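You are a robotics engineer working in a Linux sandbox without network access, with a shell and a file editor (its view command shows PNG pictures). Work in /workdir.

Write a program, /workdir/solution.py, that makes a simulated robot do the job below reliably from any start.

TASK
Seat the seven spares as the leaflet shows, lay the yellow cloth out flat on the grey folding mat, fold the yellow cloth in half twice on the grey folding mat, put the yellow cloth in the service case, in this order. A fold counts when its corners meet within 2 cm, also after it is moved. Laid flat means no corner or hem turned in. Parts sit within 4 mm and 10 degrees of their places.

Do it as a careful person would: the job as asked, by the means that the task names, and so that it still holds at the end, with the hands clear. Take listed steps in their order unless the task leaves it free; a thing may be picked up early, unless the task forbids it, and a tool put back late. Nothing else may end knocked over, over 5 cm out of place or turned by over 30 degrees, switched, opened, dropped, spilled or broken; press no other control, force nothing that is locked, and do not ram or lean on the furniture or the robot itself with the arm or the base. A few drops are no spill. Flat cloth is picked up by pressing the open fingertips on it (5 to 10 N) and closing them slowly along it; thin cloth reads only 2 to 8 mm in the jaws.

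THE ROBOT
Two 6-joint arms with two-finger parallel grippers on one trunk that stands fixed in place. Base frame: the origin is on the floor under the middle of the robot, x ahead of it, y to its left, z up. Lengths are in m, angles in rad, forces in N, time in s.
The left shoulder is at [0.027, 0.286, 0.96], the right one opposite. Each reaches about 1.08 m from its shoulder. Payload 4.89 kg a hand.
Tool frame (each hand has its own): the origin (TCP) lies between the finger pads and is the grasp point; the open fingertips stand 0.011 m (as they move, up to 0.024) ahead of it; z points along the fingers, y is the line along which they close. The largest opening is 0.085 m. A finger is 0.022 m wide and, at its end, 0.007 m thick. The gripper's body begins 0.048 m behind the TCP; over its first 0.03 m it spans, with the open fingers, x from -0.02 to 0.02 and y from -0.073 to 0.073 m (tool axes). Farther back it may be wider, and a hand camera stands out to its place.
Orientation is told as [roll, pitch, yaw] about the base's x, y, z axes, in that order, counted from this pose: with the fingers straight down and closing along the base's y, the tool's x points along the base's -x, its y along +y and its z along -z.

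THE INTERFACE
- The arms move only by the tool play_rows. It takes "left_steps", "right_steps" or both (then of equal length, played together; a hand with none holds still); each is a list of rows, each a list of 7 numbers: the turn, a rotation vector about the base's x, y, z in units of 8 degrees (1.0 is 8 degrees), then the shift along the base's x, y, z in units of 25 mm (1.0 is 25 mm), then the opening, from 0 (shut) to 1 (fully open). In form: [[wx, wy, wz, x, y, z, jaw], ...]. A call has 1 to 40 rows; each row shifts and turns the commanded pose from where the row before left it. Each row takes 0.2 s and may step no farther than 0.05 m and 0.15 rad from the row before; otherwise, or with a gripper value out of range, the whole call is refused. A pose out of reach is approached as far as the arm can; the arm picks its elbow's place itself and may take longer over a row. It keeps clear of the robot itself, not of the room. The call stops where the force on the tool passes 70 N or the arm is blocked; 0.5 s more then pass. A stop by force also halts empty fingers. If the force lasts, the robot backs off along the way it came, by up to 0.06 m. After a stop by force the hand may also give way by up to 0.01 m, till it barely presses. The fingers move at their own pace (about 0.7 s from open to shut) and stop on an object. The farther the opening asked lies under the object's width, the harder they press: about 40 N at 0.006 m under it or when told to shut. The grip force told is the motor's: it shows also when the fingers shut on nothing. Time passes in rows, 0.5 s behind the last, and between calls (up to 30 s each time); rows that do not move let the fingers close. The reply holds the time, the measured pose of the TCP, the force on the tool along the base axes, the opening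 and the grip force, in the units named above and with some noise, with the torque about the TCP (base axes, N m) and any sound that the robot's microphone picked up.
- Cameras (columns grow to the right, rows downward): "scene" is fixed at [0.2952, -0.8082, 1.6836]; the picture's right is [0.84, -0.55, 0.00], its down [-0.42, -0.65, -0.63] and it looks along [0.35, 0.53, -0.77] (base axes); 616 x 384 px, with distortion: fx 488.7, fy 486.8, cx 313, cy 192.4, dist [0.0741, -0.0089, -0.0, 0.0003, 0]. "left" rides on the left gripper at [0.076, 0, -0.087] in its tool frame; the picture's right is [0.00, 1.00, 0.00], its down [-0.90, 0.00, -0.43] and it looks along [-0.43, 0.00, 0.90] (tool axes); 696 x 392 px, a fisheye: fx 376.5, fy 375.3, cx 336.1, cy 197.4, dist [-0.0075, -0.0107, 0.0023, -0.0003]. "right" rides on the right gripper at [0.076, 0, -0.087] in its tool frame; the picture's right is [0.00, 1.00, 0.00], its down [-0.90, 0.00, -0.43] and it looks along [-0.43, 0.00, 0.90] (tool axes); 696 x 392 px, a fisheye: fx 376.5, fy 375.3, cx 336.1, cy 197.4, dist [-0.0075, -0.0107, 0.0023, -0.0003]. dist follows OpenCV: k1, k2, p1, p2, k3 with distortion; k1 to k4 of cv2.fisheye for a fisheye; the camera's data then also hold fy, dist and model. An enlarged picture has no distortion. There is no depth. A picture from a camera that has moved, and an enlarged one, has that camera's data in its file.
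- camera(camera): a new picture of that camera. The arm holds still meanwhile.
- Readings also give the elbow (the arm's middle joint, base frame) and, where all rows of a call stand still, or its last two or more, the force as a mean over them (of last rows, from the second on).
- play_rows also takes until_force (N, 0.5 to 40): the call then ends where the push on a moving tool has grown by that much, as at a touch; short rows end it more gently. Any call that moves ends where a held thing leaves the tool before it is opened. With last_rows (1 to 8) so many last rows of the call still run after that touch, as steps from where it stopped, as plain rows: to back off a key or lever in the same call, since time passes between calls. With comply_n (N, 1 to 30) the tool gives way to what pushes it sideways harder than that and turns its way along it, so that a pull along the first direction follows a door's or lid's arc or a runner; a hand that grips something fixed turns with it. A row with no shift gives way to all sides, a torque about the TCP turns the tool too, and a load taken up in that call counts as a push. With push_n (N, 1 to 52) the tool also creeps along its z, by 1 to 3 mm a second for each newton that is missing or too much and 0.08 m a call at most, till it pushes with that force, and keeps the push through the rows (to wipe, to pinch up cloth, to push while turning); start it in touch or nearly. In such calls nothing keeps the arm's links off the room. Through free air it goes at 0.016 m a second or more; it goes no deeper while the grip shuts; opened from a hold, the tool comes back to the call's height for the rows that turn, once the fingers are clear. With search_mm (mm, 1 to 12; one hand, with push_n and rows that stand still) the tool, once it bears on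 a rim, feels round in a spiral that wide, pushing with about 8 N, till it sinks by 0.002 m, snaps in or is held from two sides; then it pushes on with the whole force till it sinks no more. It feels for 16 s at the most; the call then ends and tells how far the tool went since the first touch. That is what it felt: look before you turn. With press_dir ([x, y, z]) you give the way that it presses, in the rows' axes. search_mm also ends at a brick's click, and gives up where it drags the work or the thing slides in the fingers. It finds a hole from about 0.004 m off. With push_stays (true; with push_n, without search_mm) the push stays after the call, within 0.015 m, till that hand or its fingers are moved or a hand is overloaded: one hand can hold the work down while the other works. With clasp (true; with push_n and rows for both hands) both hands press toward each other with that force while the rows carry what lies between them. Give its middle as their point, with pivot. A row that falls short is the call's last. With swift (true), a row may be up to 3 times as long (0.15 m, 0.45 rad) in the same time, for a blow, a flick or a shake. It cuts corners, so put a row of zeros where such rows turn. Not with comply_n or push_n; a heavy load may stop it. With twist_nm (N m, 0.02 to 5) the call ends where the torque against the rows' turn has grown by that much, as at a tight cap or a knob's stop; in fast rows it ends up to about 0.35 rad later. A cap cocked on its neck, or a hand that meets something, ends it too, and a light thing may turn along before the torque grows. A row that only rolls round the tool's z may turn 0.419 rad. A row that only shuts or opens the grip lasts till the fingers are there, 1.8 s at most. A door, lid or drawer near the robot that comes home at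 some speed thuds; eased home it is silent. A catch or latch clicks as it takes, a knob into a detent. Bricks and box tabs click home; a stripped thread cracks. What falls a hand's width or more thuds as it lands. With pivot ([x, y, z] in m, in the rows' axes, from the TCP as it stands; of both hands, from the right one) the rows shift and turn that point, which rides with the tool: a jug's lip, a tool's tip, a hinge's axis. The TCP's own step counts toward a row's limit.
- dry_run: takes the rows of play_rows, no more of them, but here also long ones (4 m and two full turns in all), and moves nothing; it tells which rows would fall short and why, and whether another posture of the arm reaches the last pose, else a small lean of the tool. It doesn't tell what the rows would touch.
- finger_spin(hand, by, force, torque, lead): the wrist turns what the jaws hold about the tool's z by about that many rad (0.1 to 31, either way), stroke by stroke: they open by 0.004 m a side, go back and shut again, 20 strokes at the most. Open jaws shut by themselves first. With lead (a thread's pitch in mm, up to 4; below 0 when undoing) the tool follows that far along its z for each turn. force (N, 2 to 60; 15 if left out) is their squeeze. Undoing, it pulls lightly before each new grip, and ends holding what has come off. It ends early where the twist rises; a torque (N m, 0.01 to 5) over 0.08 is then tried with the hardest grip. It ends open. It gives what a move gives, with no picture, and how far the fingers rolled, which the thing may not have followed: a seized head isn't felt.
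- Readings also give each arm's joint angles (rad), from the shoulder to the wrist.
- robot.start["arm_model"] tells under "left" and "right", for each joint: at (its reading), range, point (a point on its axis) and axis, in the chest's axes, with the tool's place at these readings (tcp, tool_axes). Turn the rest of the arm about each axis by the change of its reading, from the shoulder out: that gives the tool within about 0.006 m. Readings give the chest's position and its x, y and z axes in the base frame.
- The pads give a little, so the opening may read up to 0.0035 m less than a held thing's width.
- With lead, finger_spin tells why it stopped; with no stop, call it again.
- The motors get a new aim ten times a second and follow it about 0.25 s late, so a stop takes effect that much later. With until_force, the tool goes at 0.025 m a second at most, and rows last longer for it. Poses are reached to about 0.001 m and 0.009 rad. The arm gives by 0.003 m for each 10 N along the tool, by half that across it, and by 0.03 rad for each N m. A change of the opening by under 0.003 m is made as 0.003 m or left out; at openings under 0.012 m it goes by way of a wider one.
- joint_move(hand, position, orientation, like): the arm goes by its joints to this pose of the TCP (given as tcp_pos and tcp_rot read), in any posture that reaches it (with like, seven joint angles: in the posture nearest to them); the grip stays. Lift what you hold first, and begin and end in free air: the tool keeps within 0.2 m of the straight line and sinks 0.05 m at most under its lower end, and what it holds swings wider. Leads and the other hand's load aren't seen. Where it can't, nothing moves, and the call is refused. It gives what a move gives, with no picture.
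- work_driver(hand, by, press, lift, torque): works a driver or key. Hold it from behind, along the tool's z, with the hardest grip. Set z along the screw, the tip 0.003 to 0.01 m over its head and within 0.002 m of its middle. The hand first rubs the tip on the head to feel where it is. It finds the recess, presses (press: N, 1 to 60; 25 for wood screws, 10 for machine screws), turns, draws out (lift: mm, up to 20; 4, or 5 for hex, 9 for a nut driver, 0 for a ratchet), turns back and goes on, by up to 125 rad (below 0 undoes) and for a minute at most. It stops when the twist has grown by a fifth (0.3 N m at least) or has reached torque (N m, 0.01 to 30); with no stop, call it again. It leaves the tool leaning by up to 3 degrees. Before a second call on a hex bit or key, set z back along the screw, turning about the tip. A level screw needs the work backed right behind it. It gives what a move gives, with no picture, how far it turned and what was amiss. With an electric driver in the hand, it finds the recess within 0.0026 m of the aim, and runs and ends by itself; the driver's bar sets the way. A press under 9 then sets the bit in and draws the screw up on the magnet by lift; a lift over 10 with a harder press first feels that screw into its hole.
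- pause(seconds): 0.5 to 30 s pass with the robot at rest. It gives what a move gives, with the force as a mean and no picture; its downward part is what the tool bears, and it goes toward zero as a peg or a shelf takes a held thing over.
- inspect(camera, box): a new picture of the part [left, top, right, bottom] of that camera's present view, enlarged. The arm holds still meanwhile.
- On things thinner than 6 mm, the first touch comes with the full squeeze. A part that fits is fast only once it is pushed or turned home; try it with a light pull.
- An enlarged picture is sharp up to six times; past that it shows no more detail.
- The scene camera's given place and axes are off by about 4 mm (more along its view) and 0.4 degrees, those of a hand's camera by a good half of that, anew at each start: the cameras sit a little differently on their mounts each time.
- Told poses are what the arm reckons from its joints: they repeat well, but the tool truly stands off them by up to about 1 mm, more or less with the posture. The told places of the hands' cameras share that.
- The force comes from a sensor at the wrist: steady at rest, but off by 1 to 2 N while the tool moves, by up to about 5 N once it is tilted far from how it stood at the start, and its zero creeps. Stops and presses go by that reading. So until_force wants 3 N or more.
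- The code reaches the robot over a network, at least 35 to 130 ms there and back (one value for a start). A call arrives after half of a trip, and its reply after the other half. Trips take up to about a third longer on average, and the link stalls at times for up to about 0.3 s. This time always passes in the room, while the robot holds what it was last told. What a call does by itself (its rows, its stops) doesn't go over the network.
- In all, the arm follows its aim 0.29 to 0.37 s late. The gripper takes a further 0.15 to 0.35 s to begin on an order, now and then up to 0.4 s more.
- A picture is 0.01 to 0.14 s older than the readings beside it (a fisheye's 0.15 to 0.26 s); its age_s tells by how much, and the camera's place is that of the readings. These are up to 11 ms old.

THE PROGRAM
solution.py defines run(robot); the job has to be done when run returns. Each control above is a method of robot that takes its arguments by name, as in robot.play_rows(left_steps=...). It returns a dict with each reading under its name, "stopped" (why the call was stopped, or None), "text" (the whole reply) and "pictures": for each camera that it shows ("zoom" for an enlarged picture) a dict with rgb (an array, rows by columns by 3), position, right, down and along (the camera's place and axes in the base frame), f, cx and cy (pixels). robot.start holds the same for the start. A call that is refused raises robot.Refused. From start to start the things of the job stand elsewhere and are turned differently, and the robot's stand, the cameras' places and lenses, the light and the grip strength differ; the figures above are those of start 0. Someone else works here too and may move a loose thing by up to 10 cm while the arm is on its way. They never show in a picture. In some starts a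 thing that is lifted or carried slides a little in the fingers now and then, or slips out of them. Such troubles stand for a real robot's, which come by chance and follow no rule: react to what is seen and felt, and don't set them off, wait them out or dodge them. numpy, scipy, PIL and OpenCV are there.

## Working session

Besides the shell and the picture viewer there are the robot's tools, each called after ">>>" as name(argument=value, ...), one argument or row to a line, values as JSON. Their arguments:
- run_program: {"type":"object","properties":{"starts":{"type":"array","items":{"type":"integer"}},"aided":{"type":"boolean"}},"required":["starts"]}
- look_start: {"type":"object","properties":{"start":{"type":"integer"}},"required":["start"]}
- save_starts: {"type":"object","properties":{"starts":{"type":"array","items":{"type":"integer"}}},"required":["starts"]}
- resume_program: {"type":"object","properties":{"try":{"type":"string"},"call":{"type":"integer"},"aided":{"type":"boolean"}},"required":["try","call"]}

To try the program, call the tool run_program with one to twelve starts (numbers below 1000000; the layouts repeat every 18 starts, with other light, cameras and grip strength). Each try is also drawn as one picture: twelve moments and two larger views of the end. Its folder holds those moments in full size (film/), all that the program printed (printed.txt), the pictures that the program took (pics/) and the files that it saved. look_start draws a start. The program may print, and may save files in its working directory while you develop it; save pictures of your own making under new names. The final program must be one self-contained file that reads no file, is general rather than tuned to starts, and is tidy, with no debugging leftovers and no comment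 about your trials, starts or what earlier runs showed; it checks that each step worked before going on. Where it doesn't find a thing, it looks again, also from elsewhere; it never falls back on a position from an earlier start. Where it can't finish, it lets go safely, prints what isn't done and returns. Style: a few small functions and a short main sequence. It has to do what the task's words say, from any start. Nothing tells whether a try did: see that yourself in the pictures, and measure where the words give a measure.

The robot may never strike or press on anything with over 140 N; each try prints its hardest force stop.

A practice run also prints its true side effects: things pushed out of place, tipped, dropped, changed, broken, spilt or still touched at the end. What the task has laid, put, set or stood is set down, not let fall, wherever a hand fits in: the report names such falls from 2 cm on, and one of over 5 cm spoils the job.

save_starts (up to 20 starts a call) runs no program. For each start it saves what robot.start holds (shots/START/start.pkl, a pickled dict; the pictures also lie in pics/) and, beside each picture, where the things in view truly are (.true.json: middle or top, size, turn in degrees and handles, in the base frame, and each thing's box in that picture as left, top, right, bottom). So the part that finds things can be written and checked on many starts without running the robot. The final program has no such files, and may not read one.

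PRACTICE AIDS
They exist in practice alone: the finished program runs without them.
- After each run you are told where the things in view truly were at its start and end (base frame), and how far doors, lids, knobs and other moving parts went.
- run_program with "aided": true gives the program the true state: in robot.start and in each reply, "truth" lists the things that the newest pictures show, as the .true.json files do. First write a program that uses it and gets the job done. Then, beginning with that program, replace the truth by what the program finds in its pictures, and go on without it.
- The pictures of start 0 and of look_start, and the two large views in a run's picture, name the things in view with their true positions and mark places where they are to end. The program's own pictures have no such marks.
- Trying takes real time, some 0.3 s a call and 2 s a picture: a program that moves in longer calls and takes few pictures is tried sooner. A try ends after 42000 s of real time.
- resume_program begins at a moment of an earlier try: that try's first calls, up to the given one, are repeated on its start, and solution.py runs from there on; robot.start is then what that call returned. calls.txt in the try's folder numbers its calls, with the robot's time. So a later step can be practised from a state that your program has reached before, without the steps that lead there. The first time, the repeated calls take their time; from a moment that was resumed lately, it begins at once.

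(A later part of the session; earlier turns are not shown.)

```bash
cd /workdir; ls; wc -l src/*.py; cat src/f_fold.py
```

```text
b.sh
build.sh
dev
pics
queue.txt
runs
shots
show.sh
show2.sh
solution.py
src
start0
   197 src/a_base.py
   135 src/b_see.py
   460 src/c_spares.py
   166 src/d_see.py
   298 src/e_flat.py
   181 src/f_fold.py
    17 src/m_cal.py
    13 src/m_cloth.py
    14 src/m_drop.py
    13 src/m_flat.py
    14 src/m_spares.py
    37 src/m_u1.py
    42 src/m_u2.py
    23 src/m_u3.py
    14 src/m_u4.py
    35 src/m_v1.py
    12 src/m_v2.py
    39 src/m_v3.py
    16 src/m_v4.py
    50 src/m_w1.py
    46 src/m_w2.py
    12 src/m_w3.py
     6 src/m_w4.py
    35 src/m_w5.py
    29 src/m_w6.py
    31 src/m_x1.py
    28 src/m_x2.py
    22 src/m_x3.py
    30 src/m_x4.py
    26 src/m_x5.py
    33 src/m_y1.py
    49 src/m_y2.py
    25 src/m_y3.py
    20 src/m_y4.py
    22 src/m_y5.py
    18 src/m_z1.py
    40 src/m_z2.py
    31 src/m_z3.py
    37 src/m_z4.py
    26 src/m_z5.py
     2 src/state.py
    54 src/x_dev.py
    47 src/x_prim.py
    20 src/x_u.py
    22 src/x_v.py
    52 src/x_w.py
  2539 total


# ---------------------------------------------------------------- folding and stowing the cloth

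RIDGE = 0.042


def straddle(grips, z, **leg):
    """A leg with the fingers open to both sides of each tip."""
    return fingers(grips, -RIDGE / 2, z, RIDGE, **leg)


def land(arms, grips):
    arms.move(straddle(grips, 0.012, step=0.015), straddle(grips, 0.004, n=3))


def gather(arms, grips):
    """Pinch up a ridge of flat cloth between the fingers; tells whether all hands hold one."""
    for _ in range(3):
        empty = {hand: grip for hand, grip in grips.items() if not has_cloth(arms, hand)}
        if not hover(arms, straddle(empty, 0.004)):
            return False
        land(arms, empty)
        close_along(arms, empty, each(empty, 7, w=0.014))
        arms.move(fingers(empty, 0, 0.02, n=3))
        arms.say('gathered', *empty)  #D
        if has_cloth(arms, *grips):
            return True
    return False


def left_behind(arms, hand, tip, depth):
    """How much of the mat is still covered, down to a depth inside the edge that a hand has lifted."""
    pic, pose = arms.look(hand, np.r_[tip.at, CLOTH_TOP], 0.06), np.r_[tip.at, heading(tip.out)]
    places = placed(np.dstack(np.mgrid[-depth:-0.001:0.001, -0.01:0.01:0.001]), pose)
    cv2.imwrite('sv_%03d_behind.jpg' % arms.n, pic['rgb'][::-1, ::-1, ::-1]); log('   behind %.2f' % (paint(sample(pic, places, CLOTH_TOP), 'yellow') > 0.5).mean()); truth_gaps(arms); pickle.dump((pic, tip.at, tip.out), open('bh_%03d.pkl' % arms.n, 'wb'))  #D
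    return (paint(sample(pic, places, CLOTH_TOP), 'yellow') > 0.5).mean()


def gather_hems(arms, tip):
    """Gather both hems of the doubled cloth in the left hand; gives its grip or None. The upper layer would slide on the
    lower one, so the fingertips push it back, then rock onto their outer edges and drag the strip that they have bared."""
    def grip(inside, pitch=0):
        at = tip.at - (inside + 0.011 * along(pitch)[0]) * tip.out
        return {'left': (Tip(at, turned(tip.out, 90)), heading(tip.out) - 180, pitch)}

    for overhang in P.over, P.over + 0.003, P.over - 0.003:
        tip = hover(arms, straddle(grip(-overhang), 0.004)) and edge_near(arms, 'left', tip, lowest=True)
        if not tip:
            return None
        land(arms, grip(-overhang))
        for _ in range(2):
            arms.move(each(['left'], 3), straddle(grip(P.inside), 0.003, n=5), each(['left'], 2), push_n=4)
            arms.say('slid', 'left')  #D
            tip = edge_near(arms, 'left', tip, lowest=True) or tip
        held = grip(P.inside, P.pitch)
        arms.move(straddle(held, 0.002, n=8), each(['left'], 2), push_n=4)
        if SNAP: arms.say('rocked', 'left'); snap(arms, 'left', np.r_[tip.at - 0.01 * tip.out, 0.75], 0.05, 'on')  #D
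        close_along(arms, held, each(held, 7, w=0.014))
        arms.move(fingers(held, 0, 0.02, n=3))
        arms.say('hems', 'left')  #D
        if has_cloth(arms, 'left') and left_behind(arms, 'left', tip, 0.008) < 0.6:
            return held['left']
        arms.move(fingers(held, 0, 0.004, n=4))
        arms.move(each(held, 3), each(held, 7, w=RIDGE + 0.01), each(held, 3), push_n=4)
    return None


def drape(arms, scene, grips, slack):
    """Lift the cloth by the ridge that both hands hold, so that its halves hang together, and draw it down toward the robot."""
    span = grips['left'][0].at - grips['right'][0].at
    start, turn = grips['right'][0].at + span / 2, heading(span) - 90
    end = scene.mat[:2] + np.clip([0.48 - scene.mat[0], 0.3 * (0.11 - scene.mat[1])], [-0.155, -0.02], [-0.04, 0.02])
    run_up = min(0.28, scene.mat[0] + 0.15 - end[0])

    def line(part, middle):
        return {hand: (Tip(middle + SIDE[hand] * (norm(span) - slack) / 2 * along(90 + part * turn), along(180 + part * turn)),
                       yaw - (1 - part) * turn, *pitch) for hand, (_, yaw, *pitch) in grips.items()}

    arms.move(fingers(line(1, start), 0, 0.04), fingers(line(1, start), 0, 0.15), step=0.015)
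    arms.say('up', *HANDS)  #D
    arms.move(*[fingers(line(part, end + [run_up, 0] + part * (start - end - [run_up, 0])), 0, 0.15, 0, P.slant * (1 - part))
                for part in (0.75, 0.5, 0.25, 0)], step=0.02)
    if has_cloth(arms, *HANDS):
        if SNAP: sideview(arms, np.r_[end + [run_up, 0], 0.82], 'hang', 0.15)  #D
        crease = line(0, end)
        path = (run_up - 0.02, 0.135, P.slant), (0.6 * run_up, 0.105, P.slant), (0.1, 0.072, P.slant), (0.055, 0.04, 32), (0.023, 0.014, 45)
        arms.move(*[fingers(crease, inside, z, 0, slant) for inside, z, slant in path], step=0.015)
        arms.say('draped', *HANDS)  #D
        arms.move(fingers(crease, 0.023, 0.014, 0.04, 45, n=4), each(HANDS, 5), fingers(crease, -0.014, 0.014, 0.04, 45, n=5),
                  each(HANDS, 3), each(HANDS, 3, by=[0, 0, 0.04]))


def fold_once(arms, scene, cloth):
    """Fold the flat cloth along its middle line from far to near."""
    near_right, far_right, far_left, near_left = corners_of(cloth)
    far, near = (far_right + far_left) / 2, (near_right + near_left) / 2
    yaw = heading(far - near)
    pitch = lean('left', np.r_[hem_at(far, near, 0.5 - P.span).at, MAT_TOP + 0.06], yaw, level=True)[0]
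    grips = {hand: (hem_at(far, near, 0.5 - P.span * side), yaw, pitch) for hand, side in SIDE.items()}
    if gather(arms, grips):
        drape(arms, scene, grips, P.slack1)


def fold_again(arms, scene, cloth):
    """Fold the doubled cloth along the line from the middle of its hems to the middle of its crease."""
    near_right, far_right, far_left, near_left = corners_of(cloth)
    hems, crease = (far_right + far_left) / 2, (near_right + near_left) / 2
    out = unit(hems - crease)
    grips = dict(left=gather_hems(arms, Tip(hems, out)), right=(Tip(crease + 0.013 * out, turned(out, 90)), heading(out), 15))
    if grips['left'] and gather(arms, grips):
        drape(arms, scene, grips, P.slack2)
ROUNDS = 1; SNAP = 1; FORCE = 1; P = SimpleNamespace(bite=0.045, thick=0.0078, span=0.4, slant=25, pitch=23, over=0.009, inside=0.003, slack1=0, slack2=0.006)  #D


def stow(arms, scene, cloth):
    """Pinch all layers near the free corners, draw the folded cloth over the case's wall and lay it in the large compartment."""
    stand_by(arms, 'left', scene)
    scene.case = find_case(arms, scene.filled, scene.case)
    tip = hem_at(*corners_of(cloth)[:2], 0.5)
    hems = {'right': (tip, heading(tip.out) + 90)}
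    goal = {'right': (Tip(placed([-0.057, -0.04], scene.case), along(scene.case[2] - 90)), scene.case[2])}
    if clearance(tip.at - 0.02 * tip.out, hems['right'][1], 0.05, MAT_TOP, scene) < 0.005 or not pinch(arms, hems, P.bite, P.thick):
        return
    arms.move(fingers(hems, 0.06, 0.06), step=0.01)
    if left_behind(arms, 'right', tip, 0.032) > 0.1:
        goal = {'right': (tip._replace(at=tip.at - 0.025 * tip.out), hems['right'][1])}
    else:
        arms.move(fingers(goal, 0.06, 0.06), step=0.015)
    arms.move(fingers(goal, 0.008, 0.035), step=0.01)
    arms.move(fingers(goal, 0, 0.011), step=0.005, until_force=5)
    arms.say('stowed', 'right')  #D
    arms.move(fingers(goal, -0.022, 0.013, 0.026, n=4), each(goal, 4), each(goal, 4, by=[0, 0, 0.07]))


def has_shape(cloth, across, deep):
    """Whether the cloth covers just the rectangle that it should: layers that are out of line stand out of it."""
    misses = sides_of(corners_of(cloth)) - [deep, across, deep, across]
    log('   SHAPE', (misses * 1000).round(1), 'fill %.3f' % (cloth.area * CLOTH ** 2 / (across * deep)))  #D
    return -0.012 < misses.min() and misses.max() < 0.012 and cloth.area * CLOTH ** 2 > 0.92 * across * deep


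def folds_seen(cloth, scene):
    """How often the cloth lies neatly folded: 0, 1 or 2 times on the mat, 3 for twice in the case; None if in no such way."""
    if cloth.area < 0.4 and abs(local(cloth.outline, scene.case) + [0.059, 0]).max() < 0.095:
        return 3 if has_shape(cloth, 0.14, 0.14) else None
    if not in_place(cloth, scene):
        return None
    if cloth.area < 0.4:
        return 2 if has_shape(cloth, 0.14, 0.14) else None
    if cloth.area < 0.7:
        return 1 if has_shape(cloth, 0.277, 0.139) else None
    return 0 if lies_flat(cloth) else None


def pack_cloth(arms, scene):
    """Flatten, fold twice and stow the cloth. A step that changed nothing is repeated; after one that spoilt it, all begins anew."""
    at = placed([0, 0.28], scene.mat)
    for _ in range(ROUNDS):
        cloth, stage = flatten(arms, scene, at), 0
        log('FLAT', arms.n, round(arms.reading['clock'])); truth_gaps(arms)  #D
        for _ in range(7):
            (fold_once, fold_again, stow)[stage](arms, scene, cloth)
            release(arms)
            cloth = find_cloth(arms, scene, placed(*[([-0.07, 0], scene.mat), ([-0.07, -0.07], scene.mat), ([-0.059, 0], scene.case)][stage]))
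            seen, at = folds_seen(cloth, scene), cloth.outline.mean(0)
            log(('FOLD1', 'FOLD2', 'STOW')[stage], seen, arms.n, round(arms.reading['clock'])); flaws(cloth); truth_gaps(arms)  #D
            if SNAP: sideview(arms, np.r_[at, 0.75], 'f%d' % stage, 0.15 if stage == 0 else 0.1)  #D
            if seen is None and cloth.area < (0.62, 0.34, 0)[stage] and FORCE: seen = stage + 1  #D
            if seen not in (stage, stage + 1):
                break
            if seen == 3:
                return
            stage = seen
    raise Unfinished('the cloth could not be folded and stowed')


def truth_gaps(arms):  #D
    for t in arms.thing('yellow cloth'):  #D
        C = np.array(t['own_corners']); P = (0, 1), (2, 3), (1, 2), (3, 0), (0, 2), (1, 3)  #D
        log('   GAPS', [round(norm(C[i] - C[j]) * 1000) for i, j in P], '2d', [round(norm((C[i] - C[j])[:2]) * 1000) for i, j in P], 'z', ((C[:, 2] - 0.743) * 1000).round(), t['lies_open'])  #D
```

```bash
cd /workdir; cat src/e_flat.py
```

```text
# ---------------------------------------------------------------- handling the cloth

BITE = 0.037
CAP = [1e9]  #D


def cloth_place(scene):
    """Where the flat cloth's middle is to be: on the mat, a little toward where both arms reach best."""
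    return scene.mat[:2] + [np.clip(0.3 * (0.6 - scene.mat[0]), -0.012, 0.012), 0]


def far_yaws(scene):
    """The hands' yaws at the far hem. Where the right one must lean, its camera is turned away from the case."""
    return dict(left=-90, right=90 if reaches('right', np.r_[cloth_place(scene) + [0.12, -0.085], TABLE + 0.05], 90, 6) else -90)


def finger_goal(hand, inside, z, opening, slant, tip, yaw, pitch=0):
    """The goal with the outer fingertip inside a tip of the cloth, the lower one z over the mat and the hand slanted outward.
    The slant gives way to the trunk and to the arm's reach."""
    side = np.sign(along(yaw + 90) @ tip.out)
    out = side * along(yaw + 90)
    if (slant * out)[0] < -5:
        slant = np.clip(slant, *np.array([-1, 1]) * np.interp(tip.at[0] - inside * out[0], [0.37, 0.47], [18, 45]))
    toward = np.sign(along(yaw) @ (tip.at - ARM_ROOT[hand][:2]))
    slants = np.linspace(slant, np.clip(slant, -10, 10), 20)
    for pitch, slant in [(pitch, less) for less in slants] + [(pitch + toward * more, slants[-1]) for more in range(51)]:
        frame = axes(yaw, pitch, -side * slant)
        middle = tip.at - out * (inside + opening / 2 * np.cos(np.radians(slant)))
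        rise = z + (opening / 2 + 0.007) * abs(frame[2, 1]) + 0.008 * abs(frame[2, 0])
        point = np.r_[middle, MAT_TOP + rise] - frame[:, 2] * tip_ahead(opening)
        if reaches(hand, point + [0, 0, 0.025], yaw, pitch, -side * slant):
            break
    return dict(p=point, yaw=yaw, tilt=(pitch, -side * slant), w=opening)


def fingers(grips, inside, z, opening=0, slant=0, **leg):
    """A leg of finger goals for grips, which give each hand its tip, its yaw and perhaps a pitch."""
    return {**{hand: finger_goal(hand, inside, z, opening, slant, *grip) for hand, grip in grips.items()}, **leg}


def each(hands, n=None, **goal):
    return {**dict.fromkeys(hands, goal), 'n': n} if n else dict.fromkeys(hands, goal)


def has_cloth(arms, *hands):
    return all(arms.jaw[hand] == 0 and arms.width(hand) > 0.0009 for hand in hands)


def hand_yaw(hand, tip, usual, scene):
    """The yaw that closes the fingers most nearly across a tip, near the usual one, and what it costs in awkwardness."""
    points = obstacles(scene)

    def cost(yaw):
        pitch = abs(lean(hand, np.r_[tip.at, MAT_TOP + 0.05], yaw, level=True)[0])
        room = clearance(tip.at - 0.015 * tip.out, yaw, 0.042, MAT_TOP, scene)
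        camera = norm(points - [*tip.at - 0.076 * along(yaw), TABLE + 0.11 - 0.0015 * pitch]).min()
        return (abs(wrap(yaw - 90 - heading(tip.out), 180)) / 30 + max(0, abs(yaw - usual) - 75) / 30 + max(0, pitch - 20) / 5
                + 9 * (room < 0.003) + 9 * (camera < 0.035))

    yaws = -35 * SIDE[hand] + wrap(heading(tip.out) + np.arange(0, 360, 15) + 35 * SIDE[hand])
    return min((cost(yaw), yaw) for yaw in yaws if abs(yaw + 35 * SIDE[hand]) < 145)[::-1]


def hover(arms, goals):
    """Bring hands from wherever they are to 5 cm over their goals; tells whether they got there."""
    far = [hand for hand, goal in goals.items() if norm((arms.pos(hand) - goal['p'])[:2]) > 0.06]
    rise = {hand: dict(by=[0, 0, max(0, TABLE + 0.16 - arms.pos(hand)[2])]) for hand in far}
    high = {hand: dict(goals[hand], by=[0, 0, 0.14]) for hand in far}
    return arms.move(*([rise, high] if far else []), {hand: dict(goal, by=[0, 0, 0.05]) for hand, goal in goals.items()})


def close_along(arms, hands, *legs):
    """Press the fingertips on the cloth and shut them along it by way of the legs."""
    arms.move(each(hands, 4), *legs, each(hands, w=0), push_n=7)
    if arms.reading['stopped']:
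        arms.move(each(hands, w=0), push_n=7)


def pinch(arms, grips, bite=BITE, thick=0.0012):
    """Pinch the cloth at its edge: one finger presses on it while the other, down on the mat, ploughs the edge up against that one."""
    def jaws(opening, z=0.003, **leg):
        slant = min(17, np.degrees(thick / (opening + 0.007)))
        return fingers(empty, bite - opening, z, opening, slant, **leg)

    wide = bite + 0.003
    for _ in range(3):
        empty = {hand: grip for hand, grip in grips.items() if not has_cloth(arms, hand)}
        if not hover(arms, jaws(wide)):
            return False
        empty = {hand: (edge_near(arms, hand, tip), yaw) for hand, (tip, yaw) in empty.items()}
        if any(tip is None for tip, _ in empty.values()):
            return False
        arms.move(jaws(wide, 0.03))
        arms.move(jaws(wide, 0.009, step=0.005), jaws(wide, step=0.0021), until_force=8)
        if any(arms.pos(hand)[2] > goal['p'][2] + 0.012 for hand, goal in jaws(wide).items()):
            log('   LANDED HIGH')  #D
            arms.move(each(empty, 2, by=[0, 0, 0.04]))
            return False
        close_along(arms, empty, *[jaws(opening, n=2) for opening in np.linspace(wide, 0.015, 4)[1:]])
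        arms.say('shut', *empty)  #D
        arms.move(each(empty, 2, by=[0, 0, 0.02 if thick < 0.002 else 0.01]))
        arms.say('pinch', *empty)  #D
        if has_cloth(arms, *grips):
            return True
    return False


def release(arms):
    """Lower whatever holds the cloth to the table, open it and lift it clear."""
    for hand in HANDS:
        if arms.jaw[hand] == 0:
            if has_cloth(arms, hand) and arms.pos(hand)[2] > TABLE + 0.05:
                arms.go(hand, dict(p=[*arms.pos(hand)[:2], TABLE + 0.04]), step=0.005, until_force=4)
            arms.go(hand, dict(w=0.04), dict(by=[0, 0, 0.06]))


def iron(arms, scene, tips):
    """At each tip, pin the cloth with one finger, skim outward with the other and press it down on what is turned up."""
    for tip in sorted(tips, key=lambda tip: (tip.at[1] > scene.mat[1] - 0.05, heading(tip.out))):
        hand = 'left' if tip.at[1] > scene.mat[1] - 0.05 else 'right'
        yaw, cost = hand_yaw(hand, tip._replace(at=tip.at + 0.01 * tip.out), arms.angles(hand)[0], scene)
        pin = np.clip(tip.flaw + 0.04, 0.06, 0.09)

        def spread(opening, z=0.002, skim=0.004, **leg):
            return fingers({hand: (tip, yaw)}, pin - opening, z, opening, -np.degrees(skim / (opening + 0.007)), **leg)

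        stand_by(arms, HANDS[hand == 'left'], scene)
        log('   iron', hand, tip, round(yaw), round(cost, 1))  #D
        if cost < 6 and hover(arms, spread(0.016)):
            arms.move(spread(0.016, 0.015, step=0.02), spread(0.016, n=3))
            strokes = [spread(opening, n=3) for opening in np.linspace(0.016, pin - 0.012, 5)[1:]]
            arms.move(each([hand], 3), *strokes, each([hand], 2), spread(pin - 0.012, skim=0, n=4), each([hand], 3), push_n=6)
            arms.say('ironed', hand)  #D
            arms.move(each([hand], 3, by=[0, 0, 0.05]))


# ---------------------------------------------------------------- laying the cloth flat

def trail(arms, scene, hand):
    """Let the cloth hang from one hand and draw it out along the mat; tells whether it is still held."""
    def at(y, z):
        return dict(p=[scene.mat[0] - 0.03, scene.mat[1] + y, z], yaw=0)

    here = arms.pos(hand)
    arms.go(hand, dict(p=[*(here[:2] + at(-0.12, 0)['p'][:2]) / 2, TABLE + 0.36]), at(-0.17, TABLE + 0.43), step=0.04)
    if has_cloth(arms, hand):
        arms.go(hand, at(-0.05, TABLE + 0.36), at(0.22, TABLE + 0.08), at(0.28, TABLE + 0.035), step=0.035)
    arms.say('trailed', hand)  #D
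    return has_cloth(arms, hand)


def lay(arms, scene, by_corners):
    """Spread the cloth between both hands, let it hang before the table, draw it over the edge onto the mat and let go."""
    start, span = (arms.pos('left') + arms.pos('right'))[:2] / 2, (arms.pos('left') - arms.pos('right'))[:2]
    yaws = dict(left=-90, right=90) if by_corners else far_yaws(scene)
    width, turn = norm(span), wrap(heading(span) - 90)
    edge, (x, y) = scene.mat[0] - 0.218, cloth_place(scene)

    def both(x, z, y=y, skew=0):
        return {hand: dict(p=[*[x, y] + side * along(90 + skew) * width / 2, TABLE + z], yaw=yaws[hand]) for hand, side in SIDE.items()}

    legs = []
    for part in 0.25, 0.5, 0.75, 1:
        at = start + part * ([edge + 0.1, y] - start)
        legs.append(both(at[0], min(0.34, 0.06 + 0.4 * part), at[1], (1 - part) * turn))
        for hand in HANDS:
            legs[-1][hand]['yaw'] += (1 - part) * (arms.angles(hand)[0] - yaws[hand])
    arms.move(*legs, step=0.04)
    if by_corners:
        width = max(width, 0.3)
        arms.move(both(edge + 0.1, 0.34), step=0.005, until_force=3)
        arms.say('taut', *HANDS)  #D
        width = arms.pos('left')[1] - arms.pos('right')[1] - 0.005
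    log('   span %.3f' % width)  #D
    if has_cloth(arms, *HANDS):
        arms.move(both(edge - 0.04, 0.33), both(edge - 0.04, 0.14))
        arms.move(both(edge + 0.05, 0.08 if by_corners else 0.1), step=0.04)
    if by_corners:
        end, short = x + CLOTH / 2 - np.clip((CLOTH - width) / 2, 0.012, 0.035), both(x + 0.035, 0.05)
        yaws = dict(left=-45, right=45)
        arms.move(dict(short, step=0.035), both(end, 0.04), step=0.02)
    else:
        hems = {hand: (Tip(np.array([x + CLOTH / 2, y + side * width / 2]), along(0)), yaws[hand]) for hand, side in SIDE.items()}
        arms.move(fingers(hems, 0.1, 0.08, step=0.03), fingers(hems, BITE, 0.05, step=0.015))
        arms.move(each(HANDS, w=OPEN), each(HANDS, 3), each(HANDS, 3, by=[0.02, 0, 0.02]))
    arms.say('laid', *HANDS)  #D


def near_hem(cloth, scene):
    """Grips on the near hem of a cloth that is nearly open, away from its corners, or None if the hands cannot get there."""
    near_right, _, _, near_left = corners_of(cloth)
    turn, length = heading(near_left - near_right) - 90, norm(near_left - near_right)
    tips = {hand: hem_at(near_left, near_right, 0.5 - side * 0.093 / length) for hand, side in SIDE.items()}
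    fits = {hand: hand_yaw(hand, tip, far_yaws(scene)[hand] + turn, scene) for hand, tip in tips.items()}
    log('   hem', tips['left'].at, tips['right'].at, fits)  #D
    if length > 0.24 and max(cost for _, cost in fits.values()) < 3:
        return {hand: (tip, fits[hand][0]) for hand, tip in tips.items()}
    return None


def best_pair(cloth, scene, failed):
    """Grips at the two tips most like neighbouring corners, or None."""
    pairs = []
    for a, b in permutations(cloth.tips, 2):
        span = a.at - b.at
        if 0.18 < norm(span) < 0.3 and abs(wrap(heading(span) - 80)) < 90:
            beyond = cross(span, cloth.outline.mean(0) - b.at) < 0
            first, second = (a, b) if beyond else (b, a)
            hem = np.roll(cloth.outline, -first.index, 0)[:(second.index - first.index) % len(cloth.outline)]
            cost = a.flaw + b.flaw + max(0, abs(norm(span) - CLOTH) - 0.005) / 0.015 + abs(wrap(heading(span) - 90)) / 60
            cost += abs(cross(hem - b.at, unit(span))).max() / 0.015 + 4 * (tries_at(a.at, failed) + tries_at(b.at, failed))
            pairs.append((cost + (not beyond), len(pairs), dict(left=a, right=b), heading(span)))
    for cost, _, tips, way in sorted(pairs)[:4]:
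        fits = {hand: hand_yaw(hand, tip, way - 180 * (hand == 'left'), scene) for hand, tip in tips.items()}
        log('   pair %.1f' % cost, tips['left'].at, tips['right'].at, fits)  #D
        if max(cost for _, cost in fits.values()) < 3:
            return {hand: (tip, fits[hand][0]) for hand, tip in tips.items()}
    return None


def best_corner(cloth, scene, last, failed):
    """A grip for one hand at the likeliest corner, far from the last grip if there was one, or None."""
    grips = []
    for tip in cloth.tips:
        hand = 'left' if tip.at[1] > scene.mat[1] - 0.2 and norm(tip.at - ARM_ROOT['left'][:2]) < norm(tip.at - ARM_ROOT['right'][:2]) + 0.15 else 'right'
        yaw, cost = hand_yaw(hand, tip, 0, scene)
        if cost < 8:
            cost += tip.flaw - sum(norm(tip.at - place) for place in last) / 0.02 + 9 * tries_at(tip.at, failed)
            grips.append((cost, len(grips), {hand: (tip, yaw)}))
    log('   corner', grips and min(grips))  #D
    return min(grips)[2] if grips else None


def neighbour(arms, scene):
    """With the cloth trailing from a corner in the left hand, a grip for the right at the next corner or the hem near it, or None."""
    held = arms.pos('left')[:2]
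    cloth = see_cloth(arms, scene, held - [0, 0.2], 'right')
    if cloth is None or norm(cloth.outline - held).max() < 0.3:
        return None
    reach = norm(cloth.outline - held)
    axis, ring = unit(cloth.outline[reach.argmax()] - held), np.flatnonzero(abs(reach - 0.26) < 0.02)
    widest = ring[abs(cross(cloth.outline[ring] - held, axis)).argmax()]
    hem = hem_at(*cloth.outline.take([widest - 8, widest + 8], 0, mode='wrap'), 0.5)._replace(flaw=1.5)
    tip = min([hem] + [tip for tip in cloth.tips if 0.21 < norm(tip.at - held) < 0.28], key=lambda tip: tip.flaw)
    yaw, cost = hand_yaw('right', tip, heading(held - tip.at), scene)
    log('   neighbour', tip, yaw, cost)  #D
    return {'right': (tip, yaw)} if cost < 4 else None


def in_place(cloth, scene):
    """Whether the cloth lies about square on the mat and within its edges."""
    corners = local(corners_of(cloth), scene.mat)
    return abs(corners).max() < 0.176 and abs(wrap(heading(corners[1] - corners[0]))) < 10


def lies_flat(cloth, limit=0.024):
    return abs(sides_of(corners_of(cloth)) - CLOTH - 0.004).max() < 0.008 and not flaws(cloth, limit)


def flatten(arms, scene, at):
    """Lay the cloth out flat on the mat, taking it up again by better corners, and at last by a hem, until it is."""
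    last, failed, areas = [], [], [0]
    for turn in range(30):
        if arms.reading['clock'] > CAP[0]: break  #D
        cloth = find_cloth(arms, scene, at)
        at = cloth_place(scene)
        if cloth.area > 0.93 and in_place(cloth, scene):
            found = flaws(cloth)
            if 0 < len(found) <= 6:
                iron(arms, scene, found)
                cloth = find_cloth(arms, scene, at)
            if in_place(cloth, scene) and lies_flat(cloth, np.interp(turn, [5, 12], [0.016, 0.024])):
                return cloth
        gaining = cloth.area > 0.5 and (len(areas) < 3 or cloth.area > min(0.85, max(areas[:-1]) + 0.05))
        hem = cloth.area > 0.85 and not failed and near_hem(cloth, scene)
        grips = hem or gaining and best_pair(cloth, scene, failed) or best_corner(cloth, scene, last, failed)
        if not grips:
            break
        if len(grips) == 1:
            stand_by(arms, HANDS['left' in grips], scene)
        if not pinch(arms, grips):
            failed += [tip.at for hand, (tip, _) in grips.items() if not has_cloth(arms, hand)]
            release(arms)
            stand_by(arms, 'left', scene)
            scene.case = find_case(arms, scene.filled, scene.case)
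        elif len(grips) == 2:
            lay(arms, scene, not hem)
            last, failed, areas = [], [], areas + [cloth.area]
        else:
            last, failed, areas = [arms.pos(hand)[:2] for hand in grips if trail(arms, scene, hand)], [], [0]
            grips = has_cloth(arms, 'left') and neighbour(arms, scene)
            if grips and pinch(arms, grips):
                lay(arms, scene, True)
                last = []
        release(arms)
    raise Unfinished('the cloth could not be laid flat')
```

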